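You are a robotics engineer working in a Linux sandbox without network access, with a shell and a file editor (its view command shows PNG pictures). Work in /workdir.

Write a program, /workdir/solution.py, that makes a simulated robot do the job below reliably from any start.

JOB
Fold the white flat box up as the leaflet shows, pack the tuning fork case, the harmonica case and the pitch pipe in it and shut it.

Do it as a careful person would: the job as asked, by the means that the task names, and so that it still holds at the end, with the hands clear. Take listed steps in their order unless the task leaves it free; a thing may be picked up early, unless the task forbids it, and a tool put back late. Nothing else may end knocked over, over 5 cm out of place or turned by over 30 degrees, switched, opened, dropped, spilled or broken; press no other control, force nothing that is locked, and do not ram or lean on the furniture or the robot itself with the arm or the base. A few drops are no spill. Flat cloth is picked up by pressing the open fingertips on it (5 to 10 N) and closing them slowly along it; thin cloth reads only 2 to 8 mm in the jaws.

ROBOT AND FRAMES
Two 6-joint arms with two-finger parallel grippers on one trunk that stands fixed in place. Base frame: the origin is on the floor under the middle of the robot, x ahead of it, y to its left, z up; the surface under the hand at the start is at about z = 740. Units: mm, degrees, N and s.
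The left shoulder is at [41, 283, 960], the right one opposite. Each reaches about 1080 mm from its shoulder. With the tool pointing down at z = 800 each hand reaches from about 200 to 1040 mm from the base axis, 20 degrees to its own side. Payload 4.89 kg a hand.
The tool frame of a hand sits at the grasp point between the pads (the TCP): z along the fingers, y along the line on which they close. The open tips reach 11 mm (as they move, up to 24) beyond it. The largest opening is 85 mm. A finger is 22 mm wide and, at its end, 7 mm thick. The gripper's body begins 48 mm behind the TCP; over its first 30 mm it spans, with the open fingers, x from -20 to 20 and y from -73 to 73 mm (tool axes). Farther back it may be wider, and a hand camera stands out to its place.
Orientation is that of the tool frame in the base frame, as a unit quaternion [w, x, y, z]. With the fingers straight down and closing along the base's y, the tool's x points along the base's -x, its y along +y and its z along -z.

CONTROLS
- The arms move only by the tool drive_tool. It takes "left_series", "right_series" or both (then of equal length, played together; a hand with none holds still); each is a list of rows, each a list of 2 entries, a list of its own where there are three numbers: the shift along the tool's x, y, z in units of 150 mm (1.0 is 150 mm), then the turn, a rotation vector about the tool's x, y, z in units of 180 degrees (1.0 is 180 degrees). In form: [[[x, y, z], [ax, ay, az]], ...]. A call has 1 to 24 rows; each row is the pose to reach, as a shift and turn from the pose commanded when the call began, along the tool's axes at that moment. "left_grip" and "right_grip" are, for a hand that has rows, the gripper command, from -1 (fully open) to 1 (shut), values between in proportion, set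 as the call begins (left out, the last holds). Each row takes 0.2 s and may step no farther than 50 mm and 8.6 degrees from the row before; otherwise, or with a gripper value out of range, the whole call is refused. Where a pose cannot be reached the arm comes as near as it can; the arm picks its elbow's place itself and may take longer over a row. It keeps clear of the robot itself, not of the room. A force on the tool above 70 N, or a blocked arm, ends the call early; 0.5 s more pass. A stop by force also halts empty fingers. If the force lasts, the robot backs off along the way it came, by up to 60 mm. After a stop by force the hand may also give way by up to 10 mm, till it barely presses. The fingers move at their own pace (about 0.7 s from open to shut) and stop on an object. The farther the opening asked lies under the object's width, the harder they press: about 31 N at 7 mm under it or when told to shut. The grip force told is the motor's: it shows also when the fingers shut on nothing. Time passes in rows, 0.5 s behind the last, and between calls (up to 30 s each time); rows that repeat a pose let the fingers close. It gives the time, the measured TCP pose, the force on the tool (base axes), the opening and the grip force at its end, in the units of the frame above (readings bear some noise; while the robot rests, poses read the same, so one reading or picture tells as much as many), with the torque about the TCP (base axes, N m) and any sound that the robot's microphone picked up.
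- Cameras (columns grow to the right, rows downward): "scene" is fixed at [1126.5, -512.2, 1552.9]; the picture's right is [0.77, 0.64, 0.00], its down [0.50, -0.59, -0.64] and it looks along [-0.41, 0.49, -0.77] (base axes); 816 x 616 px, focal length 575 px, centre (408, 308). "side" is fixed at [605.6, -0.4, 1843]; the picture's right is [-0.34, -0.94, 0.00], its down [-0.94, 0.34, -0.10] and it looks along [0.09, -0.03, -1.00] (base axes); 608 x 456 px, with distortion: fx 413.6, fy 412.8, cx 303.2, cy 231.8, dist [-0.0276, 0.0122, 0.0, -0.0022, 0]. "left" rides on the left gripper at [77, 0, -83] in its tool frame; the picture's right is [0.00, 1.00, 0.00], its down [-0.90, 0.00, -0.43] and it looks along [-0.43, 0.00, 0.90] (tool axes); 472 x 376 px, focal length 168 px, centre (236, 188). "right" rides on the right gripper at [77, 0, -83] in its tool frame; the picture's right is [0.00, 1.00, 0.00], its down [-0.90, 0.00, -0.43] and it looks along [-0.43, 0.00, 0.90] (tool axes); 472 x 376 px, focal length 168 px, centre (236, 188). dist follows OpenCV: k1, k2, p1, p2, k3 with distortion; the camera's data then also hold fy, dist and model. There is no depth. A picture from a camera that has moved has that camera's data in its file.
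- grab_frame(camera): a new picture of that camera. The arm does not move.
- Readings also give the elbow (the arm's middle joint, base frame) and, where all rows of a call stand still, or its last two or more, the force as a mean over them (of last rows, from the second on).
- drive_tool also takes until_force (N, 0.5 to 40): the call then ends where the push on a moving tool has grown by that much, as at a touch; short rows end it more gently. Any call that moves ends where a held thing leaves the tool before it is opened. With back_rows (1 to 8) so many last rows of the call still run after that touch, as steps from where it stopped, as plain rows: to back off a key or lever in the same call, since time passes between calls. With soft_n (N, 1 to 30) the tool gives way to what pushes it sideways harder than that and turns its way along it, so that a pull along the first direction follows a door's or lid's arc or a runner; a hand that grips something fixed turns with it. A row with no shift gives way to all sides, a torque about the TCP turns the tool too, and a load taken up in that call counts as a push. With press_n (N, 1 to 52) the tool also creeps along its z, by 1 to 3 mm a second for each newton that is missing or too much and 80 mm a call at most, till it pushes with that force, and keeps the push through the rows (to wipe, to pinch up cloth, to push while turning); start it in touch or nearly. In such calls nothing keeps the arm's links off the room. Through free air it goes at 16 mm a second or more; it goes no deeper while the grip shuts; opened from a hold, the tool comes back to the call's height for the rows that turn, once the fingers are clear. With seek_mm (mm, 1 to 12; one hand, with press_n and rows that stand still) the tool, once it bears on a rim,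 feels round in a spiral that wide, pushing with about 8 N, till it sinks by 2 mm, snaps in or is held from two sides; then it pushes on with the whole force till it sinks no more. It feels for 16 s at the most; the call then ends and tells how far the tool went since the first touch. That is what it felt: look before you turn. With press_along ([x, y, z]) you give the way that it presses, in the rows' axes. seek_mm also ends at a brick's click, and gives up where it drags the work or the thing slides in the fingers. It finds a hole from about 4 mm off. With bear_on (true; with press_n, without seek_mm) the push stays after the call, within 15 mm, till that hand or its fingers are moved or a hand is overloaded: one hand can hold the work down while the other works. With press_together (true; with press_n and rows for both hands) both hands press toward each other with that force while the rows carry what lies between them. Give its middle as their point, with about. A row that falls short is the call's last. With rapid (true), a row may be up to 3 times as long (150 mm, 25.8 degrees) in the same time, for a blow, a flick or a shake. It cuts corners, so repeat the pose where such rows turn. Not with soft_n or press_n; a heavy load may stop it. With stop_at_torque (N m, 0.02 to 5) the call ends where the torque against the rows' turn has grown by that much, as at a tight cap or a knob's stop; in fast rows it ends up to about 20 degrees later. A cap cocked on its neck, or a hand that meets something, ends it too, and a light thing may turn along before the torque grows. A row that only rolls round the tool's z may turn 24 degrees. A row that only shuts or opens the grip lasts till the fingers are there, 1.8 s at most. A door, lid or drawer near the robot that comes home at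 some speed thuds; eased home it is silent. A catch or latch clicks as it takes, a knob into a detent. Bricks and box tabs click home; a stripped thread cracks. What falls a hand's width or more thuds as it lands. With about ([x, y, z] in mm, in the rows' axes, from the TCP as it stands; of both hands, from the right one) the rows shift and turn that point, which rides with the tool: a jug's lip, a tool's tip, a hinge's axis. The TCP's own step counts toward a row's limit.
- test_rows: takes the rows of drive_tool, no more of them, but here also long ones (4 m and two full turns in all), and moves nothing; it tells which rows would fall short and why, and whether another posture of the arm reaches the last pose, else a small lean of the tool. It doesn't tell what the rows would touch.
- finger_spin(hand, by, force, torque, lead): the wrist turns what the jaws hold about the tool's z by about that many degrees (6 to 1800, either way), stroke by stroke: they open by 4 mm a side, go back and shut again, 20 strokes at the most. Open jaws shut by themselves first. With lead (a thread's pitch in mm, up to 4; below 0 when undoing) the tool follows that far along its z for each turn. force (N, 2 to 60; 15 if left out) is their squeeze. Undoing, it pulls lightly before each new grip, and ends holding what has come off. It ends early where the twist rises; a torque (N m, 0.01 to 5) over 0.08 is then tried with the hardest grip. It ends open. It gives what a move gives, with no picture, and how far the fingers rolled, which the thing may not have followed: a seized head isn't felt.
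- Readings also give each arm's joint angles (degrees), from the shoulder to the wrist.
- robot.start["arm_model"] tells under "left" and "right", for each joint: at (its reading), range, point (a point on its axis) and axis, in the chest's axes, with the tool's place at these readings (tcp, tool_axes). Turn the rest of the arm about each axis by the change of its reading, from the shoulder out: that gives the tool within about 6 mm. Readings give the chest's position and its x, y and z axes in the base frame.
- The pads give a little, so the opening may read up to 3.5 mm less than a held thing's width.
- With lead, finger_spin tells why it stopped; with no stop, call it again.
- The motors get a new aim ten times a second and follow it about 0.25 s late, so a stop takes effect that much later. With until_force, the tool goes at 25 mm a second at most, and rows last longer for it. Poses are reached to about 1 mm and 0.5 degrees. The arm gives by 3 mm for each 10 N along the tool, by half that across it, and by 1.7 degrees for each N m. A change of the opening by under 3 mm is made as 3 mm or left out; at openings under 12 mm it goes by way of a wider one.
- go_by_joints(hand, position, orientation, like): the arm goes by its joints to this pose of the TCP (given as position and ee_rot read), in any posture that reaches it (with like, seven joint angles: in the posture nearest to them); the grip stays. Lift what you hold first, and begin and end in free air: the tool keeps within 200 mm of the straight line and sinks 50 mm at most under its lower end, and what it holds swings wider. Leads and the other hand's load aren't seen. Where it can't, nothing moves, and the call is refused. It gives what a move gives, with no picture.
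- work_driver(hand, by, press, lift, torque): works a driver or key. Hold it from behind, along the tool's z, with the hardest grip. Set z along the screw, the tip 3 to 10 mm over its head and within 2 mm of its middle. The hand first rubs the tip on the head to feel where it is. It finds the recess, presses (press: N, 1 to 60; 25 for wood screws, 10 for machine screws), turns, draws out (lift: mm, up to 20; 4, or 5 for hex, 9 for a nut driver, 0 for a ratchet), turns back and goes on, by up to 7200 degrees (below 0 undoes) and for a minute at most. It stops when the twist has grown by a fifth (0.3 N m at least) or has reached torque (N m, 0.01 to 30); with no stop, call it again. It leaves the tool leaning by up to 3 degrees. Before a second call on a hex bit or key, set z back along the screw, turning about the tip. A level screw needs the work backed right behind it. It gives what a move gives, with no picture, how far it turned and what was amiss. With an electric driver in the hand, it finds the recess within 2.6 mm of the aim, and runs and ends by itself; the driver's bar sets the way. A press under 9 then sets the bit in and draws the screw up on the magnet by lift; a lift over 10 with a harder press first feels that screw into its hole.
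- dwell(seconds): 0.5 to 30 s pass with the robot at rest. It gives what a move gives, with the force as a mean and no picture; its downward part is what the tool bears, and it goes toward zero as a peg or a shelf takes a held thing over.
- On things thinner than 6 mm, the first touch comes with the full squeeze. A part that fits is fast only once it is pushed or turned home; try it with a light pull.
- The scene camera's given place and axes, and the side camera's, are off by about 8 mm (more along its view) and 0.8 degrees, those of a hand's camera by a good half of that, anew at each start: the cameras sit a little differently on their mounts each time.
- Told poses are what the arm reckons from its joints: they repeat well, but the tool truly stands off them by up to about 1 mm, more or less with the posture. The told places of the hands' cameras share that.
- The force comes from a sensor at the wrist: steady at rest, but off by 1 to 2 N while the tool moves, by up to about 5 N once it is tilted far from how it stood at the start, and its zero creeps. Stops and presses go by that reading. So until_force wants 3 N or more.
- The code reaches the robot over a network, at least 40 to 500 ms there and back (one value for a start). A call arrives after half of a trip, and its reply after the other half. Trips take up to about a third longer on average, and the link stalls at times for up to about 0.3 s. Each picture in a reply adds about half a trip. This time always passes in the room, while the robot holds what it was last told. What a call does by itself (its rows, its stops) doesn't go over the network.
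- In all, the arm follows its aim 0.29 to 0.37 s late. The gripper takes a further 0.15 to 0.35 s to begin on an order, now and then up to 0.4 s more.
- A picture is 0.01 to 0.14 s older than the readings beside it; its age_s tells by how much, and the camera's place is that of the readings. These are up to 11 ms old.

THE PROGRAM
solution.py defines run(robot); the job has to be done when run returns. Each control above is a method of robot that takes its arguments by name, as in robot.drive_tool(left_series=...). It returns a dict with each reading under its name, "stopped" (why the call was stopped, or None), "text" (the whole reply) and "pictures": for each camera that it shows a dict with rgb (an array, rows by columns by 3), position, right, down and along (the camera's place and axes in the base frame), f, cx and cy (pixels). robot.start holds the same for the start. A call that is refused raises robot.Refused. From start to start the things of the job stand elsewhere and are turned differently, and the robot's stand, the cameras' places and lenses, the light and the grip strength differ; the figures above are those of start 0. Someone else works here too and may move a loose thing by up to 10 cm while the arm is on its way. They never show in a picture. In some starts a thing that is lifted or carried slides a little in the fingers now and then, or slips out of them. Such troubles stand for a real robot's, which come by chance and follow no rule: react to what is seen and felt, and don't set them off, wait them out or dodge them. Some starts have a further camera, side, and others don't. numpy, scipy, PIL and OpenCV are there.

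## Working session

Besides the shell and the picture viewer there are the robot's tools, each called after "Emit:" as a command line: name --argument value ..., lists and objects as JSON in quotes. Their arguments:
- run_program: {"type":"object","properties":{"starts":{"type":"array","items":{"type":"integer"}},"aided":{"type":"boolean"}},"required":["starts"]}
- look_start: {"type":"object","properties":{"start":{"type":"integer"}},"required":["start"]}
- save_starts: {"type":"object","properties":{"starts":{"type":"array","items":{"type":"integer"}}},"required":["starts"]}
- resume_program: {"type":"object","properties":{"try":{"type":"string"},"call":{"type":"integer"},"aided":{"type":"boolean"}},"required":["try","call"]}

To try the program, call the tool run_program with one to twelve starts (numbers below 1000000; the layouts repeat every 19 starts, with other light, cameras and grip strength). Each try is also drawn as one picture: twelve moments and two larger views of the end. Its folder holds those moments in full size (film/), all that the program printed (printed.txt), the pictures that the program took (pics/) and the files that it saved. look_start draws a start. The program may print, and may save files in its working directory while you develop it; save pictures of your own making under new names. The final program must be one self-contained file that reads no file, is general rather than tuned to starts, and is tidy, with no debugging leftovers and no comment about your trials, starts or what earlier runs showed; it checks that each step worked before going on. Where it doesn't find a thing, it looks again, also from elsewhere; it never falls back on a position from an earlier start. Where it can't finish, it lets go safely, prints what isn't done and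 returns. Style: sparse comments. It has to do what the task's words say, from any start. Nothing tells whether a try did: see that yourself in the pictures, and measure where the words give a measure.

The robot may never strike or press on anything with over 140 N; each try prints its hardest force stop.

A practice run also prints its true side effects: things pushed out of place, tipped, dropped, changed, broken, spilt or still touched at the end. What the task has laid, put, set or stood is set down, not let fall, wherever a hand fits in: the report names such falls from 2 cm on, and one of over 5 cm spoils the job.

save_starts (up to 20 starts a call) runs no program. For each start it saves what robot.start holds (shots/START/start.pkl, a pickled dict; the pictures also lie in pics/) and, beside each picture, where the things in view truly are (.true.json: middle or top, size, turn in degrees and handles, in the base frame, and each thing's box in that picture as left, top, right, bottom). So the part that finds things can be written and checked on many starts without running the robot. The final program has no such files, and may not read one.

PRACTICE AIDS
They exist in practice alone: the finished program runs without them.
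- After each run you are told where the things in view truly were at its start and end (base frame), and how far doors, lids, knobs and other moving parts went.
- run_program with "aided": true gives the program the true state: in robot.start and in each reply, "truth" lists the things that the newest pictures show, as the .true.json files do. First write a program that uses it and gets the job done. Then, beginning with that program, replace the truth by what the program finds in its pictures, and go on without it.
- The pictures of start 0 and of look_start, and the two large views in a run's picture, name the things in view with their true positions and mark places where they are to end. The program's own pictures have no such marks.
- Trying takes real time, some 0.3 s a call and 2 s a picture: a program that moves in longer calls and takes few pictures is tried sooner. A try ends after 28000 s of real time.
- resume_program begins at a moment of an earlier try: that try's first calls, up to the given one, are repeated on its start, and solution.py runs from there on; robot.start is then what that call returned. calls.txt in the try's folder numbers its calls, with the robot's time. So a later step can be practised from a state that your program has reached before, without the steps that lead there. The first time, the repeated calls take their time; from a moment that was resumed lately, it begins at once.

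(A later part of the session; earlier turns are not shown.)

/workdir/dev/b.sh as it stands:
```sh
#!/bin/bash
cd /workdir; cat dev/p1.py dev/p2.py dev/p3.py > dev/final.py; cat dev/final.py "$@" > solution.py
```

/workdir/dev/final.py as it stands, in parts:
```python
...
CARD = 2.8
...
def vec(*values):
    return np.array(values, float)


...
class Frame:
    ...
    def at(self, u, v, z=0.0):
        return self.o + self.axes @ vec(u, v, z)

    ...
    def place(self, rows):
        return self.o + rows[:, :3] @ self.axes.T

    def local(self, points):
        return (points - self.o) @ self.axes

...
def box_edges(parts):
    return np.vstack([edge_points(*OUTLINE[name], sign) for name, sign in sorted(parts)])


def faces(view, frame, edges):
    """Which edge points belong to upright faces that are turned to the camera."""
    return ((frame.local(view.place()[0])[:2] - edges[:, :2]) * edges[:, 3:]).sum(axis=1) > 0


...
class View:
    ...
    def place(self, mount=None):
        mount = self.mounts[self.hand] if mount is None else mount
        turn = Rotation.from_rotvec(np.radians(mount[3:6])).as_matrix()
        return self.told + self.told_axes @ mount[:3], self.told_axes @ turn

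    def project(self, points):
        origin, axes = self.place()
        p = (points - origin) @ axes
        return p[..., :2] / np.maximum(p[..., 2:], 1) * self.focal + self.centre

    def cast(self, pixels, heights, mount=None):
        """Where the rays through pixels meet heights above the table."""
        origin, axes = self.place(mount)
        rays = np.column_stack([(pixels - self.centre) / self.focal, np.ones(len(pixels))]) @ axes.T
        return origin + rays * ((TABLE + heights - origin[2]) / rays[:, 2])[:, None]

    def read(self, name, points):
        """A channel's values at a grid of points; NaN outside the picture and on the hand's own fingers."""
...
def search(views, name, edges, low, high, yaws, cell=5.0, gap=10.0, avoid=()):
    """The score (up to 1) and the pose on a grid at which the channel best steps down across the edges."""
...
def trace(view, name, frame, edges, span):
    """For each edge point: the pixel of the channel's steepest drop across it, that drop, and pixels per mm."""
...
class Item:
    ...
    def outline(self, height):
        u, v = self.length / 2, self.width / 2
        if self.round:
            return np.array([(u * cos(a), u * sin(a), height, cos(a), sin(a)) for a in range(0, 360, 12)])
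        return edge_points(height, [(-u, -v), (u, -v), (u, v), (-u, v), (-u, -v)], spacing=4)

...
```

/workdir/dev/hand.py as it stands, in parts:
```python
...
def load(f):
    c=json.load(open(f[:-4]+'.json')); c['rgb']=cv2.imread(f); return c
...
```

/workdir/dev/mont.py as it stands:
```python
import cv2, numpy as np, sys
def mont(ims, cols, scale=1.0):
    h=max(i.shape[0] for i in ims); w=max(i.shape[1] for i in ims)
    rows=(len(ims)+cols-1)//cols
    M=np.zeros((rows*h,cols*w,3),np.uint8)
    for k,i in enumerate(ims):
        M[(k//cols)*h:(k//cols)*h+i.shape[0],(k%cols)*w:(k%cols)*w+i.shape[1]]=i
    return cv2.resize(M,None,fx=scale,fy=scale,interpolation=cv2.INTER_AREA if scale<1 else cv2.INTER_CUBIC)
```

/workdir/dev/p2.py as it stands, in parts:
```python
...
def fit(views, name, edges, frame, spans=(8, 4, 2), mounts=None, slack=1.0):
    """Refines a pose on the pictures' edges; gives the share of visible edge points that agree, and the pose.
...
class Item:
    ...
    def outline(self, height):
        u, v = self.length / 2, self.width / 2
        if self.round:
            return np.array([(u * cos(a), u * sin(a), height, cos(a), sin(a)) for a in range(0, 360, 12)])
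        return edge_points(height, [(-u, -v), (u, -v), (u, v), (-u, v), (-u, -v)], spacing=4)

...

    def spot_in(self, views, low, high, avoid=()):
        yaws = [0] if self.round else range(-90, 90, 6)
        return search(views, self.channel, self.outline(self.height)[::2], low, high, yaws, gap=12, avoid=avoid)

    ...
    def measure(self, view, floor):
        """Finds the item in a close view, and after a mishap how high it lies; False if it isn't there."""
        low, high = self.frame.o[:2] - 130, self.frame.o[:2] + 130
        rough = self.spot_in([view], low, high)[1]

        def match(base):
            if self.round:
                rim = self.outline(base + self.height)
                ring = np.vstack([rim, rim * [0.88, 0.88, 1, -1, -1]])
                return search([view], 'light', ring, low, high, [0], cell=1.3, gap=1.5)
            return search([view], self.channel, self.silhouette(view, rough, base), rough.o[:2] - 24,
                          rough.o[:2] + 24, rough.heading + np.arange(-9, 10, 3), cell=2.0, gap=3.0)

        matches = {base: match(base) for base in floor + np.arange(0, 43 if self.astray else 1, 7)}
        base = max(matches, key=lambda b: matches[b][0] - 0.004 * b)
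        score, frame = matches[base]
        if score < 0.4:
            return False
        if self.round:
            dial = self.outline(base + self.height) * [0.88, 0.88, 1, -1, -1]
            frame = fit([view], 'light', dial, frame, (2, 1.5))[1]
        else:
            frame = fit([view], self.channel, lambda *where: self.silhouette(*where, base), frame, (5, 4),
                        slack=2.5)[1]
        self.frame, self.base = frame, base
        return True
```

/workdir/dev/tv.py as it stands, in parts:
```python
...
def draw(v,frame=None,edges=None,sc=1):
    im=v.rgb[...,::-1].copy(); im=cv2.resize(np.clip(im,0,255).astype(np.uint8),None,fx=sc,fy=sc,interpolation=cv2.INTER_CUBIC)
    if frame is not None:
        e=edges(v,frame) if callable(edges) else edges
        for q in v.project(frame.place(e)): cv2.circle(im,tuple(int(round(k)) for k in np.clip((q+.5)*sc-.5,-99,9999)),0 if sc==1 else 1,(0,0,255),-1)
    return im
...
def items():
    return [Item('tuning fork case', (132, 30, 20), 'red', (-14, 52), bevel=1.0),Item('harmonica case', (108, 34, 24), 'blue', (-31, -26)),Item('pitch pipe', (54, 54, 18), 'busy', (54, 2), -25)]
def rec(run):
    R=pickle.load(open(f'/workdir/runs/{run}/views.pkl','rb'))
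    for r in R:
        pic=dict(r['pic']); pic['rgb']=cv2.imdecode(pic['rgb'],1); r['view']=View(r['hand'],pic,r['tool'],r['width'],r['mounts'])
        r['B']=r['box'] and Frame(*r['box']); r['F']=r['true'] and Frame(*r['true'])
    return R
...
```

```bash
cd /workdir; sed -n '/== pack/,$p' runs/038_start210/log.txt | grep -v "^   fit light 0.9" | sed -E 's/F\[[^]]*\]//g' | cut -c1-190 | tail -75; echo; sed -n '/== pack/,/== raise/p' runs/038_start200/log.txt | grep -E "loc|>>"
```

```text
#220 t508 pack:822/carry:768/bring:758 l[-116.3  393.6  220.6]  w84.7 r*[-30.2 -26.2  31.1]  w34.0 ["stopped in row 13 (right hand): the force on the tool changed by as much as was asked; th
#221 t510 pack:822/carry:779/grip:129 l[-116.2  393.6  220.6]  w84.7 r*[-31.  -25.9  30.8]  w41.2 
#222 t512 pack:822/carry:780 l[-116.3  393.5  220.6]  w84.7 r*[-30.9 -26.  105.3]  w41.2 
#223 t514 pack:815/locate:699 l[-116.2  393.6  220.6]  w84.7 r*[-29.8 -26.2  97.9]  w52.1 
   search blue 0.90 [683.4 -91.1] 0
   search blue 0.75 [683.4 -89.1] 0
   fit blue 0.74 [684.2 -90.6] -0.1 cpu 0.0
  loc #224 harm [684.2 -90.6] -0 base 3  inbox [-29.2 -25.7]
#225 t516 pack:817/relocate:666/look_at_box:614/look_from:604/rise:559 l*[-116.3  393.6  220.6]  w84.7 r*[-30.  -26.1 108. ]  w52.1 
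#226 t519 pack:817/relocate:666/look_at_box:614/look_from:605 l*[ 18.9 269.8 175. ]  w84.7 r*[ 21.1 -40.  174.9]  w85.1 
   search light 0.72 [725. -65.] 3
  rel #228 0.92 box [713.5 -65.1] -0.4 | 
#229 t523 pack:815/locate:698/go_home:579 l*[-115.7  395.7  219.6]  w84.7 r*[-111.3 -266.6  219.2]  w85.1 
#230 t526 pack:815/locate:699 l[-115.2  395.6  219.6]  w84.7 r*[ 284.  -217.3   88. ]  w80.0 
   search busy 0.93 [1031.2 -284.4] 0
   search light 0.59 [1029.9 -284.4] 0
  loc #231 pitc [1030.8 -284.5] -1 base 0  
#232 t529 pack:819/put_aside:806/carry:765/take:744 l[-115.2  395.3  219.6]  w84.7 r*[ 301.  -217.1   56.7]  w80.0 
#233 t532 pack:819/put_aside:806/carry:765/take:745 l[-115.2  395.3  219.6]  w84.7 r*[ 314.4 -217.3   27. ]  w80.0 
#234 t535 pack:819/put_aside:806/carry:765/take:746/grip:129 l[-115.2  395.3  219.6]  w84.7 r*[ 314.4 -217.3   27.2]  w53.2 
#235 t538 pack:819/put_aside:806/carry:768/bring:757 l[-115.2  395.3  219.5]  w84.7 r*[ 130.3 -264.2   57.2]  w53.2 
#236 t542 pack:819/put_aside:806/carry:768/bring:758 l[-115.2  395.3  219.5]  w84.7 r*[ 130.7 -264.3   27.5]  w53.2 ["stopped in row 13 (right hand): the force on the tool changed by as much
#237 t544 pack:819/put_aside:806/carry:779/grip:129 l[-115.2  395.3  219.5]  w84.7 r*[ 130.7 -264.3   27.5]  w60.4 
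#238 t546 pack:819/put_aside:806/carry:780 l[-115.3  395.3  219.5]  w84.7 r*[  99.4 -263.9   94.6]  w60.4 
#239 t548 pack:815/locate:699 l[-115.2  395.5  219.5]  w84.7 r*[ 135.5 -263.8   98.2]  w80.4 
   search busy 0.97 [ 846.8 -330.3] 0
   search light 0.71 [ 846.8 -330.3] 0
   fit light 1.00 [ 847.1 -330.2] -8.5 cpu 0.0
  loc #240 pitc [ 847.1 -330.2] -8 base 0  
#241 t550 pack:822/carry:765/take:744 l[-115.4  395.5  219.6]  w84.7 r*[ 135.5 -264.8   57. ]  w80.4 
#242 t553 pack:822/carry:765/take:745 l[-115.3  395.4  219.6]  w84.7 r*[ 135.6 -264.1   24.7]  w80.4 
#243 t556 pack:822/carry:765/take:746/grip:129 l[-115.3  395.4  219.6]  w84.7 r*[ 135.7 -264.    25. ]  w53.2 
#244 t560 pack:822/carry:768/bring:757 l[-115.4  395.6  219.6]  w84.7 r*[52.5  2.  58.2]  w53.2 
#245 t564 pack:822/carry:768/bring:758 l[-115.3  395.4  219.6]  w84.7 r*[53.6  1.7 28.3]  w53.2 ["stopped in row 12 (right hand): the force on the tool changed by as much as was asked; the c
#246 t565 pack:822/carry:779/grip:129 l[-115.3  395.4  219.6]  w84.7 r*[53.5  1.7 28.2]  w60.4 
#247 t567 pack:822/carry:780 l[-115.4  395.4  219.6]  w84.7 r*[ 53.4   1.7 103.5]  w60.0 
#248 t569 pack:815/locate:699 l[-115.4  395.4  219.6]  w84.7 r*[53.5  1.6 96.8]  w80.0 
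   search busy 0.91 [761.4 -68.7] 0
   search light 0.39 [767.7 -63.7] 0
#250 t573 pack:815/locate:689/go_home:579 l[-115.4  395.2  219.6]  w84.7 r*[-111.5 -265.5  220.6]  w80.4 
#251 t575 pack:815/locate:690/look_wide:610/look_from:605 l*[-74.9 304.3 339.5]  w84.7 r*[ -72.1 -175.4  339.6]  w85.1 
   search busy 0.98 [771.5 -65. ] 0
#254 t579 pack:815/locate:698/go_home:579 l*[-116.1  393.9  220.3]  w84.7 r*[-111.7 -265.3  219.6]  w85.1 
#255 t582 pack:815/locate:699 l[-116.   394.1  220.5]  w84.7 r*[59.2 -0.  97.2]  w80.0 
   search busy 0.93 [776.5 -65. ] 0
   search light 0.36 [709.1 -92.3] 0
#257 t586 pack:815/locate:689/go_home:579 l[-115.8  393.9  220.1]  w84.7 r*[-112.6 -265.7  219.1]  w80.0 
#258 t589 pack:815/locate:690/look_wide:610/look_from:605 l*[-154.2  234.5  299.8]  w84.7 r*[-152.2 -105.7  300.8]  w85.1 
   search busy 0.43 [611.5 620. ] 0
#261 t593 pack:815/locate:698/go_home:579 l*[-115.1  394.1  219.2]  w84.7 r*[-112.7 -265.9  219.5]  w85.1 
#262 t596 pack:815/locate:699 l*[-106.1  685.1   98.7]  w80.8 r[-112.5 -265.8  219.3]  w85.1 
   search busy 0.35 [596.5 495. ] 0
   search light 0.11 [618.  740.9] 0
#264 t600 pack:815/locate:689/go_home:579 l*[-115.2  393.3  217.9]  w80.8 r[-112.6 -266.1  219.3]  w85.1 
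#265 t602 pack:815/locate:690/look_wide:610/look_from:605 l*[  4.  405.7 340.6]  w85.1 r*[   9.4 -274.   339.7]  w85.1 
   search busy 0.71 [ 631.5 -110. ] 0
#268 t606 pack:815/locate:698/go_home:579 l*[-116.7  394.7  219.6]  w85.1 r*[-111.4 -265.8  219.6]  w85.1 
#269 t609 pack:815/locate:699 l[-116.3  394.8  219.6]  w85.1 r*[-81.7 -45.2  97.8]  w80.0 
   search busy 0.90 [761.5 -55. ] 0
   search light 0.23 [640.6 -69.7] 0
#271 t612 pack:815/locate:689/go_home:579 l[-116.4  394.5  219.7]  w85.1 r*[-112.5 -265.1  220.4]  w80.0 
#272 t615 pack:815/locate:690/look_wide:610/look_from:605 l*[-15.1 204.2 269.7]  w85.1 r*[-12.9 -74.4 269. ]  w85.1 
   search busy 1.00 [766.5 -60. ] 0
#275 t619 pack:815/locate:698/go_home:579 l*[-115.8  395.1  219.6]  w85.1 r*[-111.1 -266.3  220.7]  w85.1 
#276 t622 pack:815/locate:699 l[-115.8  395.   219.2]  w85.1 r*[53.4  4.7 95.6]  w80.0 
   search busy 0.95 [776.5 -65. ] 0
   search light 0.35 [767.8 -63.9] 0
#278 t626 pack:815/locate:689/go_home:579 l[-115.7  394.7  219.1]  w85.1 r*[-110.9 -266.6  218.2]  w80.0 
#279 t628 pack:815/locate:690/look_wide:610/look_from:605 l*[-75.1 305.  340.2]  w85.1 r*[ -73.2 -175.5  340.8]  w85.1 
   search busy 0.63 [1051.5  150. ] 0
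#282 t631 let_go:589 l*[-75.  305.  340.3]  w85.1 r*[ -73.1 -175.4  340.7]  w85.1 
#283 t633 let_go:590 l*[-84.  304.8 389.2]  w85.1 r*[ -81.8 -175.2  389.5]  w85.1 
#284 t634 let_go:591/rise:559 l*[-84.  304.7 389.3]  w85.1 r*[ -81.7 -175.3  389.5]  w85.1 
#285 t636 let_go:592/go_home:579 l*[-115.8  395.   220.1]  w85.1 r*[-111.2 -266.3  220.1]  w85.1 
>> end #285 t636 cpu 13

#181 t324 pack:809/relocate:666/look_at_box:614/look_from:605 l*[ 16.1 270.7 175.1] F[ 0.2  0.  -0.6] w85.3 r*[ 23.2 -38.7 174.7] F[ 0.5 -0.1 -0.3] w85.3 
#184 t327 pack:815/locate:698/go_home:579 l*[ 39.6 352.2 220.3] F[-0.3 -0.2 -0.4] w85.3 r*[  52.9 -309.5  219.9] F[-0.1  0.1 -0.1] w85.3 
#185 t329 pack:815/locate:699 l*[136.3 405.8  97.1] F[-0.3 -0.6  0.1] w56.5 r[  52.8 -309.   220. ] F[ 0.8 -0.8 -0.4] w85.3 
  loc #186 tuni [698.6 381.9] -61 base 0  
>>   ! #190 pack:822/carry:768/bring:757 ['stopped in row 5 (left hand): the held thing left the tool; the commanded pose is now the measured one']
>>   slipped
#192 t338 pack:815/locate:699 l*[122.  370.8  97.3] F[ 0.2 -0.3 -0.3] w56.5 r[  53.1 -308.5  219.9] F[ 0.1 -0.8  0.1] w85.3 
#194 t340 pack:815/locate:699 l*[137.2 407.8  97.1] F[-0.1 -0.6 -0.4] w56.5 r[  53.1 -308.6  219.8] F[ 0.3 -1.1  0.2] w85.3 
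  loc #195 tuni [699.1 383.2] -67 base 0  
#203 t356 pack:815/locate:699 l*[-13.5  51.7  97.1] F[ 0.4 -0.3  0.3] w56.5 r[  53.  -308.6  219.9] F[ 0.8 -0.5 -0.1] w85.3 
  loc #204 tuni [541.1  30.3] -1 base 3  inbox [-13.3  51. ]
#205 t357 pack:817/relocate:666/look_at_box:614/look_from:604/rise:559 l*[-13.3  51.6 109. ] F[ 0.3  0.1 -0.4] w56.5 r*[  53.  -308.7  219.9] F[ 0.7 -0.5  0. ] w85.3 
#206 t359 pack:817/relocate:666/look_at_box:614/look_from:605 l*[ 16.1 270.6 176.1] F[-0.1 -0.5 -0.3] w85.3 r*[ 23.5 -38.9 174.9] F[ 0.4 -1.5  0.3] w85.3 
#209 t362 pack:815/locate:698/go_home:579 l*[ 38.9 351.6 219.7] F[ 0.3 -0.4 -0.1] w85.3 r*[  52.3 -309.2  220.1] F[-0.2 -0.8  0.4] w85.3 
#210 t364 pack:815/locate:699 l[ 38.8 351.5 219.8] F[-0.3 -0.4  0.1] w85.3 r*[  23.8 -364.5   96.4] F[ 0.  -0.8 -0.3] w60.1 
  loc #211 harm [ 568.3 -386.3] 48 base 0  
#219 t380 pack:815/locate:699 l[ 38.8 351.4 219.8] F[ 0.3  0.  -0.2] w85.3 r*[-30.2 -26.1  97.1] F[ 0.6 -1.8  0.1] w52.5 
  loc #220 harm [524.7 -47. ] -2 base 3  inbox [-28.1 -26.7]
#221 t381 pack:817/relocate:666/look_at_box:614/look_from:604/rise:559 l*[ 38.8 351.4 219.8] F[0.2 0.1 0. ] w85.3 r*[-30.2 -26.3 108.8] F[ 1.1 -0.8  0.5] w52.5 
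#222 t382 pack:817/relocate:666/look_at_box:614/look_from:605 l*[ 16.5 270.2 174.5] F[ 0.3  0.4 -0.3] w85.3 r*[ 23.6 -39.1 174.9] F[ 0.5 -0.8 -0.3] w85.3 
#225 t385 pack:815/locate:698/go_home:579 l*[ 39.5 352.9 220.9] F[ 0.  -0.8 -0.5] w85.3 r*[  53.1 -308.   221.5] F[ 0.7 -1.1 -0.3] w85.3 
#226 t387 pack:815/locate:699 l[ 39.2 352.9 220.9] F[-0.2 -0.6 -0.1] w85.3 r*[ 165.2 -300.8   96.7] F[-0.3 -1.4  0.2] w80.4 
  loc #227 pitc [ 710.6 -325.7] -0 base 0  
#235 t404 pack:815/locate:699 l[ 39.5 352.8 220.7] F[ 0.9  0.2 -0.7] w85.3 r*[54.4  3.1 97. ] F[ 0.6 -0.9  0.6] w80.0 
  loc #236 pitc [607.9 -21.6] -0 base 3  inbox [54.7  0.8]
#237 t405 pack:817/relocate:666/look_at_box:614/look_from:604/rise:559 l*[ 39.5 352.8 220.7] F[ 0.5  0.1 -0.5] w85.3 r*[ 53.8   2.9 108.5] F[ 0.2 -0.7 -1.1] w80.0 
#238 t407 pack:817/relocate:666/look_at_box:614/look_from:605 l*[ 16.7 270.2 175.4] F[-0.   0.5 -0.5] w85.3 r*[ 23.5 -40.5 175.7] F[ 0.9 -1.5 -0.9] w84.8 
```

```bash
cd /workdir; cat dev/tj.py; cat dev/tv.py | head -60; sed -n '/== pack/,/== raise/p' runs/038_start208/log.txt | grep -E "loc|>>|take" | sed -E 's/F\[[^]]*\]//g' | cut -c1-170
```

```text
import sys,json,glob,pickle,time; sys.path.insert(0,"/workdir/dev"); exec(open("/workdir/dev/final.py").read()); exec(open("/workdir/dev/tv.py").read().split("\n",2)[2])
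np.set_printoptions(precision=2)
class R0:
    start=pickle.load(open('/workdir/shots/0/start.pkl','rb'))
import sys,json,glob,pickle,time; sys.path.insert(0,'/workdir/dev')
exec(open('/workdir/dev/p1.py').read()); exec(open('/workdir/dev/p2.py').read()); Ro=Rotation
np.set_printoptions(precision=1, suppress=True, linewidth=160)
from mont import mont
def truth(s):
    T={}
    for f in glob.glob(f'/workdir/shots/{s%19}/pics/*.true.json'):
        for t in json.load(open(f))['things']: T[t['name']]=t
    return T
def start_views(s):
    d=pickle.load(open(f'/workdir/shots/{s}/start.pkl','rb')); M={h:np.zeros(7) for h in HANDS}; V=[]
    for h in HANDS:
        w,x,y,z=d[h+'_ee_rot']; V.append(View(h,d['pictures'][h],(vec(*d[h+'_position']),Ro.from_quat([x,y,z,w]).as_matrix()),d[h+'_width'],M))
    return V,M
def draw(v,frame=None,edges=None,sc=1):
    im=v.rgb[...,::-1].copy(); im=cv2.resize(np.clip(im,0,255).astype(np.uint8),None,fx=sc,fy=sc,interpolation=cv2.INTER_CUBIC)
    if frame is not None:
        e=edges(v,frame) if callable(edges) else edges
        for q in v.project(frame.place(e)): cv2.circle(im,tuple(int(round(k)) for k in np.clip((q+.5)*sc-.5,-99,9999)),0 if sc==1 else 1,(0,0,255),-1)
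    return im
DATA=[0,7,20,22,24,25,27,29,33,35,36,37]
def data(s,M=None):
    D=pickle.load(open(f'/workdir/runs/032_start{s}/views.pkl','rb')); M=M or {h:np.zeros(7) for h in HANDS}
    V={k:View(*v,M) for k,v in D.items() if isinstance(k,tuple)}
    return D,V,M
def items():
    return [Item('tuning fork case', (132, 30, 20), 'red', (-14, 52), bevel=1.0),Item('harmonica case', (108, 34, 24), 'blue', (-31, -26)),Item('pitch pipe', (54, 54, 18), 'busy', (54, 2), -25)]
def rec(run):
    R=pickle.load(open(f'/workdir/runs/{run}/views.pkl','rb'))
    for r in R:
        pic=dict(r['pic']); pic['rgb']=cv2.imdecode(pic['rgb'],1); r['view']=View(r['hand'],pic,r['tool'],r['width'],r['mounts'])
        r['B']=r['box'] and Frame(*r['box']); r['F']=r['true'] and Frame(*r['true'])
    return R
def at(R,*ns): return [r for r in R if r['n'] in ns]
#197 t426 pack:809/relocate:666/look_at_box:614/look_from:605 l*[ 21.5 -39.4 174.5]  w84.9 r*[ 19.5 270.  174.2]  w85.1 
#200 t429 pack:815/locate:698/go_home:579 l*[  45.8 -254.   220.8]  w84.9 r*[ 43.6 407.2 220. ]  w85.1 
#201 t432 pack:815/locate:699 l*[ 239.8 -351.1   95.9]  w55.9 r[ 43.7 407.  219.9]  w85.1 
  loc #202 tuni [792.7 427. ] -64 base 0  
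#203 t434 pack:822/carry:765/take:744 l*[ 239.5 -349.8   60.6]  w55.9 r[ 43.6 407.1 220. ]  w85.1 
#204 t437 pack:822/carry:765/take:745 l*[ 239.2 -349.7   28.4]  w55.9 r[ 43.7 407.1 219.9]  w85.1 
#205 t439 pack:822/carry:765/take:746/grip:129 l*[ 239.2 -349.7   28.6]  w29.9 r[ 43.7 407.1 219.9]  w85.1 
#210 t453 pack:815/locate:699 l*[-13.5  51.2  96.8]  w56.4 r[ 43.7 407.  219.9]  w85.1 
  loc #211 tuni [539.4  23.5] 0 base 3  inbox [-15.1  52.5]
#212 t455 pack:817/relocate:666/look_at_box:614/look_from:604/rise:559 l*[-13.8  51.  108.8]  w56.4 r*[ 43.7 407.1 219.9]  w85.1 
#213 t456 pack:817/relocate:666/look_at_box:614/look_from:605 l*[ 21.1 -39.9 174.9]  w85.1 r*[ 19.5 269.9 174.7]  w85.1 
#216 t460 pack:815/locate:698/go_home:579 l*[  46.2 -253.7  219.9]  w85.1 r*[ 44.3 406.7 220.5]  w85.1 
#217 t463 pack:815/locate:699 l[  46.2 -253.4  219.9]  w85.1 r*[ 58.9 435.5  97. ]  w60.0 
  loc #218 harm [ 614.4 -359.6] -79 base 0  
#219 t466 pack:822/carry:765/take:744 l[  46.2 -253.4  219.9]  w85.1 r*[ 58.5 435.7  59.5]  w60.0 
#220 t468 pack:822/carry:765/take:745 l[  46.2 -253.4  219.9]  w85.1 r*[ 58.8 435.4  28.7]  w60.0 
#221 t471 pack:822/carry:765/take:746/grip:129 l[  46.2 -253.3  219.9]  w85.1 r*[ 58.8 435.4  28.9]  w34.0 
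#226 t487 pack:815/locate:698/go_home:579 l[  46.4 -253.5  220.4]  w85.1 r*[ 44.7 406.6 219.4]  w41.2 
#227 t489 pack:815/locate:699 l*[-29.5 -24.9  97.9]  w52.4 r[ 44.6 406.8 219.3]  w41.2 
  loc #228 harm [526.4 101. ] 0 base 3  inbox [-27.8 -25.1]
#229 t491 pack:817/relocate:666/look_at_box:614/look_from:604/rise:559 l*[-29.6 -25.3 108.8]  w52.4 r*[ 44.7 406.7 219.3]  w41.2 
#230 t493 pack:817/relocate:666/look_at_box:614/look_from:605 l*[ 20.6 -40.  175.4]  w85.1 r*[ 18.3 269.4 174.9]  w85.1 
#233 t497 pack:815/locate:698/go_home:579 l*[  47.5 -253.9  219.8]  w85.1 r*[ 44.6 407.  219.3]  w85.1 
#234 t499 pack:815/locate:699 l[  47.4 -253.8  219.8]  w85.1 r*[300.5 307.8  97.3]  w80.5 
  loc #235 pitc [ 856.  -231.5] -0 base 0  
#236 t502 pack:822/carry:765/take:744 l[  47.5 -253.6  219.7]  w85.1 r*[301.6 308.4  57.3]  w80.5 
#237 t504 pack:822/carry:765/take:745 l[  47.6 -253.6  219.7]  w85.1 r*[300.9 308.8  25.1]  w80.5 
#238 t506 pack:822/carry:765/take:746/grip:129 l[  47.5 -253.6  219.7]  w85.1 r*[300.9 308.8  25.3]  w46.5 
#239 t508 pack:822/carry:765/take:747/grip:129 l[  47.5 -253.6  219.7]  w85.1 r*[300.9 308.8  25.3]  w10.3 
#240 t510 pack:822/carry:765/take:750/grip:129 l[  47.5 -253.6  219.7]  w85.1 r*[300.9 308.8  25.3]  w80.5 
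#241 t512 pack:822/carry:765/take:751 l[  47.6 -253.6  219.6]  w85.1 r*[300.  308.2  94.6]  w80.5 
>>   take missed
#242 t513 pack:815/locate:699 l[  47.5 -253.7  219.7]  w85.1 r*[300.7 308.9  97.4]  w80.5 
#244 t516 pack:815/locate:699 l[  47.7 -253.5  219.6]  w85.1 r*[243.  288.4  97.1]  w80.5 
  loc #245 pitc [ 798.  -211.7] 0 base 0  
#246 t519 pack:822/carry:765/take:744 l[  47.5 -253.7  219.7]  w85.1 r*[242.8 288.8  56.8]  w80.5 
#247 t522 pack:822/carry:765/take:745 l[  47.5 -253.6  219.7]  w85.1 r*[242.6 288.6  25.8]  w80.5 
#248 t524 pack:822/carry:765/take:746/grip:129 l[  47.5 -253.6  219.7]  w85.1 r*[242.7 288.6  25.9]  w53.6 
#253 t540 pack:815/locate:698/go_home:579 l[  47.5 -253.7  219.6]  w85.1 r*[ 43.9 405.7 219.5]  w60.5 
#254 t543 pack:815/locate:699 l*[54.2  0.6 96. ]  w80.5 r[ 44.6 405.5 219.5]  w60.5 
  loc #255 pitc [609.5  74.6] -0 base 3  inbox [55.2  1.7]
#256 t546 pack:817/relocate:666/look_at_box:614/look_from:604/rise:559 l*[ 55.    1.3 109.2]  w80.5 r*[ 44.5 405.6 219.5]  w60.5 
#257 t549 pack:817/relocate:666/look_at_box:614/look_from:605 l*[ 19.7 -39.9 175.1]  w85.1 r*[ 19.  271.6 174.8]  w85.1 
```

```bash
cd /workdir; cat dev/mont.py; cat > /tmp/a.py <<'E'
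exec(open('/workdir/dev/tj.py').read())
R=rec('038_start210')
ims=[]
for r in at(R,231,240,249,277):
    v=r['view']; im=draw(v,sc=3)
    c=(v.project(vec(767,-64,761)) if r['n']>245 else v.project(vec(*r['items']['pitch pipe'][0][0],758)))*3
    x,y=map(int,c); ims.append(im[max(0,y-220):y+220,max(0,x-300):x+300])
    print(r['n'],r['mounts'][r['hand']])
cv2.imwrite('/tmp/m.png',np.vstack([np.hstack(ims[:2]),np.hstack(ims[2:])]))
E
python3 /tmp/a.py; grep -h -A1 "search busy" runs/03[458]*/log.txt | grep "search light" | awk '{print $3}' | sort -n | tr '\n' ' '
```

```text
import cv2, numpy as np, sys
def mont(ims, cols, scale=1.0):
    h=max(i.shape[0] for i in ims); w=max(i.shape[1] for i in ims)
    rows=(len(ims)+cols-1)//cols
    M=np.zeros((rows*h,cols*w,3),np.uint8)
    for k,i in enumerate(ims):
        M[(k//cols)*h:(k//cols)*h+i.shape[0],(k%cols)*w:(k%cols)*w+i.shape[1]]=i
    return cv2.resize(M,None,fx=scale,fy=scale,interpolation=cv2.INTER_AREA if scale<1 else cv2.INTER_CUBIC)
231 [ 5.68  0.62 -4.36 -0.51 -0.44  0.05  0.02]
240 [ 5.68  0.62 -4.36 -0.51 -0.44  0.05  0.02]
249 [ 5.68  0.62 -4.36 -0.51 -0.44  0.05  0.02]
277 [ 5.68  0.62 -4.36 -0.51 -0.44  0.05  0.02]
0.11 0.15 0.23 0.35 0.36 0.39 0.43 0.44 0.49 0.50 0.50 0.52 0.55 0.55 0.56 0.59 0.59 0.65 0.65 0.66 0.68 0.69 0.70 0.71 0.71 0.71 0.71 0.73 0.73 0.73 0.74 0.74 0.75 0.75 0.75 0.76 0.76 0.76 0.77 0.77 0.78 0.79 0.79 0.79 0.80 0.82 0.83 0.83 0.83 0.84 0.84 0.85 0.85 0.86 0.86 0.86 0.87 0.87 0.88 0.89 0.91 0.91 0.93 0.93 0.94 0.94 0.94 0.94 0.94 0.95 0.95 0.95 0.96 0.96 0.97 0.97 0.97 0.97 0.97 0.97 0.98 0.98 0.98 0.98 0.98 0.98 0.98 0.98 0.98 0.99 0.99 0.99 0.99 0.99 0.99 0.99 0.99 0.99 0.99 0.99 0.99 0.99 0.99 0.99 0.99 0.99 1.00 1.00 1.00 1.00 1.00 1.00 1.00 1.00 1.00 1.00 1.00 1.00 1.00 
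```

View /tmp/m.png

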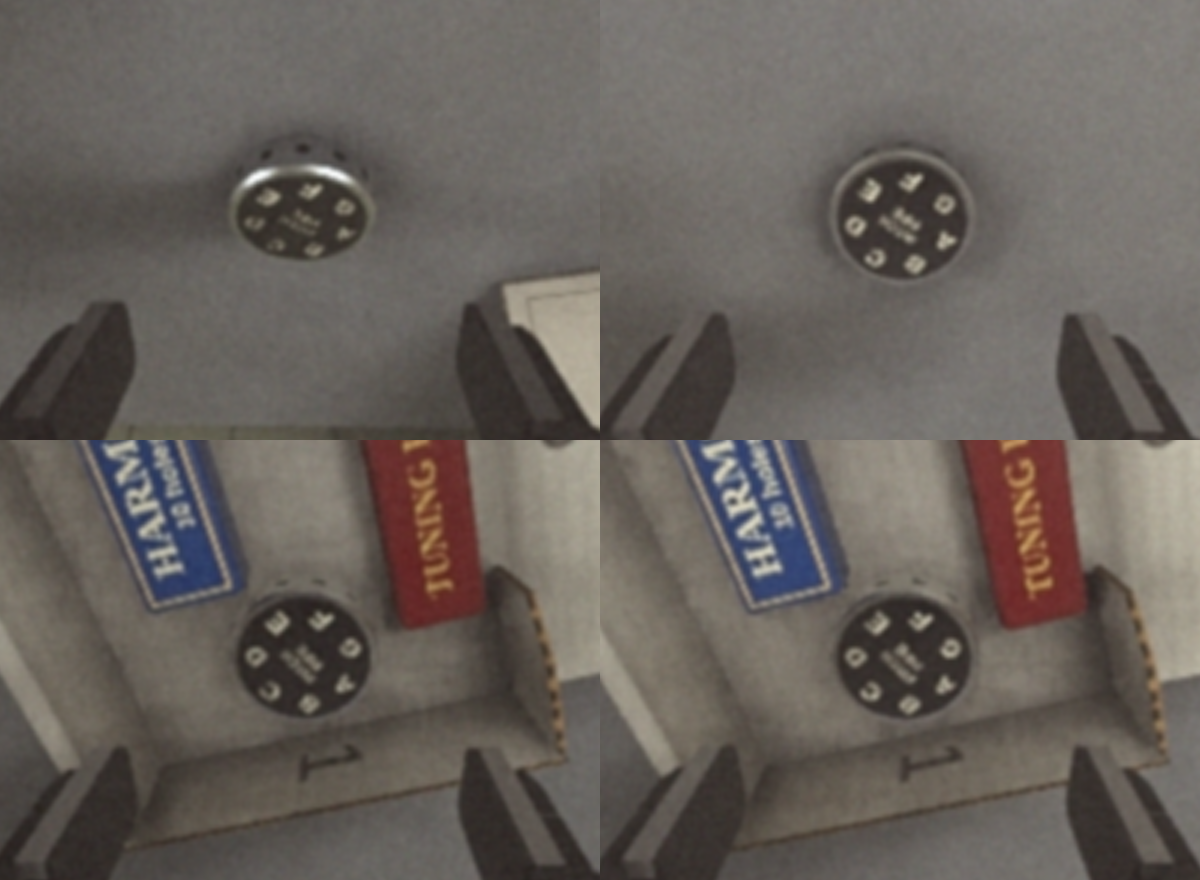

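```bash
cd /workdir; cat > /tmp/b.py <<'E'
exec(open('/workdir/dev/tj.py').read())
import re,os
from multiprocessing import Pool
def work(run):
    out=[]
    log=open(f'/workdir/runs/{run}/log.txt').read()
    R=rec(run); it=items()[2]
    locs={int(n):(vec(float(x),float(y)),float(b)) for n,x,y,b in re.findall(r'loc #(\d+) pitc \[\s*(\S+)\s+(\S+?)\s*\] \S+ base (\d+)',log)}
    if run=='038_start210': locs.update({n:(vec(767.7,-63.7),3) for n in (249,256,277)})
    for r in R:
        if 'locate' not in r['where'] or 'look_' in r['where']: continue
        v=r['view']; c=v.tool[0][:2]+v.tool[1][:2,2]*85
        pos=locs.get(r['n'])
        base=pos[1] if pos else 0
        rim=it.outline(base+18); dial=rim*[.88,.88,1,-1,-1]
        res={}
        for name,e,gap in (('A',np.vstack([rim,dial]),1.5),('B',dial,1.5),('C',np.vstack([rim[::2],dial]),1.5)):
            s,f=search([v],'light',e,c-130,c+130,[0],cell=1.3,gap=gap)
            s2,_=search([v],'light',e,c-130,c+130,[0],cell=1.3,gap=gap,avoid=[f.o])
            res[name]=(round(s,2),round(s2,2),round(float(np.linalg.norm(f.o[:2]-pos[0])),1) if pos else None)
        known=r['items']['pitch pipe'][0]
        out.append((run,r['n'],bool(pos),base,res,round(float(np.abs(known[0]-c).max())) if known else -1))
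    return out
runs=[os.path.basename(d) for d in sorted(glob.glob('/workdir/runs/03[3458]_*')) if os.path.exists(d+'/views.pkl')]
with Pool(6) as p: O=sum(p.map(work,runs),[])
pickle.dump(O,open('/tmp/O.pkl','wb'))
for t in 'ABC':
    for inbox in (0,1):
        P=[o[4][t] for o in O if o[2] and (o[3]>0)==inbox]
        print(t,'inbox' if inbox else 'table',len(P),'best',np.sort([p[0] for p in P])[:8],'second',np.sort([p[1] for p in P])[-5:],'err',np.sort([p[2] for p in P])[-4:])
    N=[o[4][t][0] for o in O if not o[2] and o[5]>170]
    print(t,'neg',len(N),np.sort(N)[-8:])
E
nproc; time python3 /tmp/b.py
```

```text
2
A table 86 best [0.54 0.57 0.57 0.57 0.71 0.71 0.73 0.74] second [0.25 0.25 0.27 0.27 0.28] err [1.1 1.1 1.4 1.5]
A inbox 32 best [0.34 0.34 0.38 0.44 0.46 0.49 0.53 0.64] second [0.31 0.32 0.32 0.32 0.32] err [0.9 0.9 1.1 1.1]
A neg 201 [0.31 0.31 0.31 0.31 0.32 0.32 0.65 0.92]
B table 86 best [0.93 0.95 0.95 0.95 0.95 0.97 0.97 0.97] second [0.41 0.41 0.43 0.44 0.46] err [1.1 1.2 1.2 1.3]
B inbox 32 best [0.92 0.96 0.97 0.98 0.98 0.98 0.99 0.99] second [0.42 0.42 0.43 0.43 0.43] err [0.9 0.9 0.9 1.1]
B neg 201 [0.56 0.56 0.59 0.62 0.64 0.65 0.67 0.97]
C table 86 best [0.66 0.68 0.68 0.69 0.78 0.81 0.81 0.82] second [0.29 0.29 0.3  0.31 0.31] err [1.1 1.1 1.1 1.1]
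C inbox 32 best [0.55 0.56 0.6  0.63 0.65 0.67 0.7  0.74] second [0.32 0.33 0.33 0.35 0.35] err [0.9 0.9 1.1 1.1]
C neg 201 [0.41 0.41 0.41 0.43 0.44 0.45 0.64 0.92]
real	1m28.607s
user	2m50.931s
sys	0m2.493s
```

```bash
cd /workdir; python3 - <<'E'
s=open('dev/p2.py').read()
old=s[s.index("            if self.round:\n                rim = "):s.index("            return search([view], self.channel, self.silhouette")]
s=s.replace(old,"""            if self.round:
                return search([view], 'light', self.dial(base), low, high, [0], cell=1.3, gap=1.5)
""")
s=s.replace("        if score < 0.4:\n            return False\n        if self.round:\n            dial = self.outline(base + self.height) * [0.88, 0.88, 1, -1, -1]\n            frame = fit([view], 'light', dial, frame, (2, 1.5))[1]\n",
"        if score < (0.7 if self.round else 0.4):\n            return False\n        if self.round:\n            frame = fit([view], 'light', self.dial(base), frame, (2, 1.5))[1]\n")
s=s.replace("""    def spot_in(self""","""    def dial(self, base):
        \"\"\"The edge of the pitch pipe's dark face.\"\"\"
        return self.outline(base + self.height) * [0.88, 0.88, 1, -1, -1]

    def spot_in(self""")
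open('dev/p2.py','w').write(s)
E
dev/b.sh; tail -42 dev/p2.py
python3 - <<'E'
import pickle,glob,re,numpy as np
O=pickle.load(open('/tmp/O.pkl','rb'))
print([ (o[0],o[1],o[4]['B'][0],o[5]) for o in O if not o[2] and o[4]['B'][0]>.55 and o[5]>170])
S={}
def add(k,v,w): S.setdefault(k,[]).append((v,w))
for f in sorted(glob.glob('/workdir/runs/03[458]*/log.txt')):
    L=open(f).read().split('\n'); w=f.split('/')[3]
    for i,l in enumerate(L):
        m=re.match(r'\s+fit (red|blue) (\S+)',l)
        if m:
            sc=[]; j=i-1
            while L[j].startswith('   search'): sc.append(float(L[j].split()[2])); j-=1
            add('rough '+m[1],sc[-1],w); add('fine '+m[1],max(sc[:-1]),w)
        m=re.search(r'rel #\d+ (\S+)',l)
        if m: add('rel',float(m[1]),w)
        m=re.search(r"contrast \('(shut|ear in|ear out)', -?1\) (\S+)",l)
        if m: add(m[1],float(m[2]),w)
    # survey
    k=[i for i,l in enumerate(L) if l.startswith('   search light')][0]; add('survey search',float(L[k].split()[2]),w)
    fits=[l for l in L if l.startswith('   fit light')]; add('survey fit',float(fits[1].split()[2]),w)
    for c in ('red','blue','busy'):
        add('spot '+c,float([l for l in L if l.startswith('   search '+c)][0].split()[2]),w)
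for k,v in S.items():
    v.sort(); print(k,len(v),[(a,b[4:]) for a,b in v[:5]],'max',[a for a,b in v[-3:]])
E
```

```text
    def silhouette(self, view, frame, base):
        edges = self.outline(base + self.height - self.bevel)
        edges[:, :2] -= edges[:, 3:] * self.bevel
        edges[faces(view, frame, edges), 2] = base + self.bevel
        return edges

    def dial(self, base):
        """The edge of the pitch pipe's dark face."""
        return self.outline(base + self.height) * [0.88, 0.88, 1, -1, -1]

    def spot_in(self, views, low, high, avoid=()):
        yaws = [0] if self.round else range(-90, 90, 6)
        return search(views, self.channel, self.outline(self.height)[::2], low, high, yaws, gap=12, avoid=avoid)

    def shows_in(self, views):
        score, frame = self.spot_in(views, self.frame.o[:2] - 130, self.frame.o[:2] + 130)
        return score > 0.4 and self.is_at(frame, 30, 90)

    def measure(self, view, floor):
        """Finds the item in a close view, and after a mishap how high it lies; False if it isn't there."""
        low, high = self.frame.o[:2] - 130, self.frame.o[:2] + 130
        rough = self.spot_in([view], low, high)[1]

        def match(base):
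            if self.round:
                return search([view], 'light', self.dial(base), low, high, [0], cell=1.3, gap=1.5)
            return search([view], self.channel, self.silhouette(view, rough, base), rough.o[:2] - 24,
                          rough.o[:2] + 24, rough.heading + np.arange(-9, 10, 3), cell=2.0, gap=3.0)

        matches = {base: match(base) for base in floor + np.arange(0, 43 if self.astray else 1, 7)}
        base = max(matches, key=lambda b: matches[b][0] - 0.004 * b)
        score, frame = matches[base]
        if score < (0.7 if self.round else 0.4):
            return False
        if self.round:
            frame = fit([view], 'light', self.dial(base), frame, (2, 1.5))[1]
        else:
            frame = fit([view], self.channel, lambda *where: self.silhouette(*where, base), frame, (5, 4),
                        slack=2.5)[1]
        self.frame, self.base = frame, base
        return True
[('034_start52', 200, np.float64(0.56), 439), ('034_start55', 231, np.float64(0.65), 397), ('034_start55', 247, np.float64(0.56), 320), ('035_start102', 218, np.float64(0.97), 173), ('035_start106', 215, np.float64(0.62), 363), ('035_start96', 213, np.float64(0.64), 326), ('038_start206', 222, np.float64(0.56), 462), ('038_start207', 228, np.float64(0.59), 398), ('038_start208', 211, np.float64(0.56), 315), ('038_start209', 221, np.float64(0.67), 177)]
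rough red 106 [(0.56, 'start108'), (0.67, 'start102'), (0.67, 'start97'), (0.7, 'start211'), (0.72, 'start211')] max [0.93, 0.94, 0.94]
fine red 106 [(0.53, 'start108'), (0.68, 'start102'), (0.69, 'start97'), (0.7, 'start102'), (0.8, 'start211')] max [1.0, 1.0, 1.0]
rough blue 109 [(0.85, 'start111'), (0.85, 'start211'), (0.86, 'start42'), (0.87, 'start211'), (0.88, 'start111')] max [1.0, 1.0, 1.0]
fine blue 109 [(0.63, 'start211'), (0.64, 'start111'), (0.64, 'start202'), (0.66, 'start111'), (0.66, 'start211')] max [0.94, 0.96, 0.96]
rel 432 [(0.74, 'start55'), (0.76, 'start55'), (0.84, 'start55'), (0.85, 'start42'), (0.85, 'start211')] max [1.0, 1.0, 1.0]
ear out 60 [(0.0, 'start42'), (0.0, 'start43'), (0.0, 'start44'), (-0.0, 'start46'), (0.0, 'start55')] max [0.18, 0.19, 0.2]
ear in 60 [(0.06, 'start43'), (0.14, 'start210'), (0.18, 'start96'), (0.19, 'start43'), (0.21, 'start97')] max [0.89, 0.9, 0.97]
shut 28 [(0.27, 'start111'), (0.28, 'start104'), (0.28, 'start205'), (0.28, 'start207'), (0.28, 'start211')] max [0.35, 0.35, 0.36]
survey search 30 [(0.76, 'start52'), (0.79, 'start96'), (0.85, 'start210'), (0.86, 'start107'), (0.87, 'start202')] max [0.99, 1.0, 1.0]
survey fit 30 [(0.99, 'start204'), (1.0, 'start42'), (1.0, 'start43'), (1.0, 'start44'), (1.0, 'start46')] max [1.0, 1.0, 1.0]
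spot red 30 [(0.72, 'start102'), (0.89, 'start107'), (0.89, 'start111'), (0.89, 'start202'), (0.9, 'start55')] max [1.0, 1.0, 1.0]
spot blue 30 [(0.77, 'start206'), (0.79, 'start111'), (0.83, 'start110'), (0.83, 'start211'), (0.84, 'start102')] max [1.0, 1.0, 1.0]
spot busy 30 [(0.62, 'start111'), (0.66, 'start203'), (0.72, 'start202'), (0.73, 'start106'), (0.74, 'start205')] max [1.0, 1.0, 1.0]
```

```bash
cd /workdir; python3 - <<'E'
import glob,re
P=[]
for f in sorted(glob.glob('/workdir/runs/03[3458]*/log.txt')):
    t=open(f).read(); w=f.split('/')[3]
    for s,o,i in re.findall(r"contrast \('ear out', (-?1)\) (\S+) *\n\s+contrast \('ear in', -?1\) (\S+)",t):
        P.append((round(float(i)-float(o),2),float(o),float(i),s,w))
P.sort(); print(*P[:12],sep='\n')
E
grep -n "rel #.* 0\.[78]" runs/034_start55/log.txt | cut -c1-120; for r in 035_start108 035_start102 035_start97; do grep -n -B8 "fit red" runs/$r/log.txt | grep -E "red|#" | sed -E 's/F\[[^]]*\]//g' | cut -c1-110 | head -24; echo; done
```

```text
(0.06, 0.0, 0.06, '1', '034_start43')
(0.08, 0.11, 0.19, '-1', '034_start43')
(0.13, 0.01, 0.14, '1', '038_start210')
(0.16, 0.06, 0.22, '-1', '034_start55')
(0.17, 0.01, 0.18, '1', '035_start96')
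(0.19, 0.02, 0.21, '1', '035_start97')
(0.22, 0.0, 0.22, '1', '038_start207')
(0.24, 0.01, 0.25, '1', '038_start206')
(0.25, -0.0, 0.25, '1', '035_start108')
(0.25, 0.01, 0.26, '1', '034_start52')
(0.26, 0.01, 0.27, '1', '038_start204')
(0.26, 0.02, 0.28, '-1', '034_start46')
131:  rel #65 1.00 box [702.7 -81. ] 0.8 err [ 0.1 -0.4] -0.2 | 
171:  rel #98 1.00 box [705.8 -81.4] 0.7 err [-0.  -0.2] -0.2 | lfe=-38 ls=84 rfe=-36 rs=82
338:  rel #235 0.84 box [710.9 -83.6] 0.2 err [0.1 0.5] -0.0 | fw=89 iw=93 lbe~92 lfe=90 llw~90 ls=90 lf=57 rbe=92 rfe=9
372:  rel #251 0.76 box [710.9 -83.7] 0.1 err [0.  0.6] 0.0 | fw=89 iw=93 lbe~92 lfe=90 llw~90 ls=90 lf=57 rbe=92 rfe=90
406:  rel #267 0.74 box [710.4 -83.8] 0.1 err [0.6 0.6] 0.0 | fw=89 iw=93 lbe~92 lfe=90 llw~90 ls=90 lf=57 rbe=92 rfe=90
10-   search red 0.98 [766.8 390. ] 84
13-#13 t21 survey:630/locate:679/go_home:560 l*[-101.   393.3  219.9]  w85.2 r*[-193.4 -259.2  220.1]  w85.2 
14-#14 t24 survey:630/locate:680 l*[ 73.6 429.7  97. ]  w56.4 r[-193.4 -259.3  220.4]  w85.2 
15-   search red 0.86 [761.8 390. ] 78
16-   search red 0.95 [767.8 390. ] 81
17:   fit red 1.00 [768.8 391.2] 80.0 cpu 0.0
237-  rel #182 0.96 box [606.  -31.8] 0.6 err [0.2 1.6] 0.0 | fw=89 iw=92 lbe~93 lfe=90 llw~92 ls=90 lf=59 rbe
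238-#183 t396 pack:796/locate:679/go_home:560 l*[ -1.9 361.2 219.6]  w85.2 r*[  -8.  -297.4  220.8]  w84.8 
239-#184 t399 pack:796/locate:680 l*[167.4 421.9  97.3]  w56.0 r[  -7.9 -297.4  220.7]  w84.8 
240-   search red 0.86 [773.8 391.2] 84
241-   search red 0.96 [767.8 391.2] 81
242:   fit red 1.00 [768.7 391.4] 80.0 cpu 0.0
252-   search red 0.56 [628.2 184.4] 54
253-   search red 0.53 [638.2 184.4] 57
254-   search red 0.52 [636.2 182.4] 54
255-   search red 0.49 [636.2 182.4] 54
256-   search red 0.47 [634.2 178.4] 54
257-   search red 0.42 [634.2 178.4] 54
258-   search red 0.33 [632.2 176.4] 54
259-   search red 0.31 [632.2 174.4] 57
260:   fit red 1.00 [638.9 184.1] 54.3 cpu 0.0
262-   search red 0.94 [643.9 179.1] 54
263-   search red 0.98 [637.9 183.1] 54
264-   search red 0.88 [637.9 183.1] 54

10-   search red 0.72 [816.2 390. ] -12
13-#13 t16 survey:630/locate:679/go_home:560 l*[-211.6  295.3  220. ]  w85.0 r*[ -57.7 -345.9  219.8]  w85.0 
14-#14 t18 survey:630/locate:680 l*[-16.8 406.2  97.2]  w56.6 r[ -57.5 -345.3  220.2]  w85.0 
15-   search red 0.73 [816.2 390. ] -6
16-   search red 0.70 [822.2 396. ] -9
17:   fit red 0.97 [823.2 396.6] -7.6 cpu 0.0
262-  rel #199 0.92 box [652.  -11.1] -0.6 err [ 0.9 -0.2] 0.0 | fw=89 iw=92 lbe~92 lfe=90 llw~90 ls=90 lf=58 
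263-#200 t353 pack:796/locate:679/go_home:560 l*[-56.2 340.6 220. ]  w85.0 r*[ -49.6 -319.4  221.1]  w84.6 
264-#201 t354 pack:796/locate:680 l*[166.1 410.7  96.7]  w56.6 r[ -49.5 -319.2  221.1]  w84.6 
265-   search red 0.67 [818.2 401.6] -12
266-   search red 0.68 [822.2 395.6] -9
267:   fit red 0.85 [823.1 396.1] -7.8 cpu 0.0
271-#205 t360 pack:803/carry:746/take:727/grip:128 l*[166.9 409.6  28.6]  w30.0 r[ -49.4 -319.2  221. ]  w84.6
272-#206 t364 pack:803/carry:749/bring:738 l*[-13.   51.2  62.2]  w30.0 r[ -49.5 -319.3  221. ]  w84.6 
273-#207 t368 pack:803/carry:749/bring:739 l*[-13.8  52.3  31.5]  w30.0 r[ -49.1 -319.1  220.7]  w84.6 ["stopp
274-#208 t369 pack:803/carry:760/grip:128 l*[-13.7  52.2  31.5]  w37.1 r[ -49.1 -319.1  220.8]  w84.6 
275-#209 t370 pack:803/carry:761 l*[-14.1  52.3 105.9]  w37.1 r[ -49.1 -319.1  220.7]  w84.6 
276-#210 t372 pack:796/locate:680 l*[-14.2  52.2  97.8]  w56.2 r[ -49.1 -319.1  220.8]  w84.6 
277-   search red 0.90 [643.4  45.8] -6
278-   search red 0.91 [639.4  41.8] 0
279:   fit red 0.97 [638.9  41.1] -0.5 cpu 0.0

10-   search red 0.90 [700.7 340. ] -18
13-#13 t19 survey:630/locate:679/go_home:560 l*[ -18.3 -256.6  220.2]  w85.1 r*[-10.2 403.5 219.4]  w85.1 
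14-#14 t20 survey:630/locate:680 l*[  81.1 -268.5   96.4]  w56.4 r[ -9.9 403.2 219.3]  w85.1 
15-   search red 0.67 [705.7 335. ] -12
16-   search red 0.69 [703.7 345. ] -12
17:   fit red 0.94 [703.3 344.8] -12.9 cpu 0.0
```

```bash
cd /workdir; cat > /tmp/a.py <<'E'
exec(open('/workdir/dev/tj.py').read())
ims=[]
for run,n in (('035_start102',202),('035_start97',15)):
    v=at(rec(run),n)[0]['view']; v.read('red',np.zeros((1,1,3))); ims+= [draw(v), cv2.cvtColor(np.uint8(np.nan_to_num(v.channels['red'])*600),cv2.COLOR_GRAY2BGR)]
R=rec('034_start55')
for r in at(R,266,267):
    v=r['view']; rows=box_edges(r['parts']); B=r['B']; e=rows[(rows[:,2]==CARD)|~faces(v,B,rows)]
    px,drop,scale=trace(v,'light',B,e,3)
    seen=B.local(v.cast(px,e[:,2])); err=((seen[:,:2]-e[:,:2])*e[:,3:5]).sum(1)*scale
    im=draw(v,sc=2)
    for q,d,er in zip(v.project(B.place(e)),drop,err):
        if np.isfinite(d): cv2.circle(im,tuple(int(k) for k in (q+.5)*2),2,(0,255,0) if d>.07 and abs(er)<1.5 else (255,0,0) if d<=.07 else (0,0,255),-1)
    ims.append(im)
cv2.imwrite('/tmp/m.png',np.vstack([np.hstack(ims[:4]),np.hstack(ims[4:])]))
E
python3 /tmp/a.py
```

```text
(no output)
```

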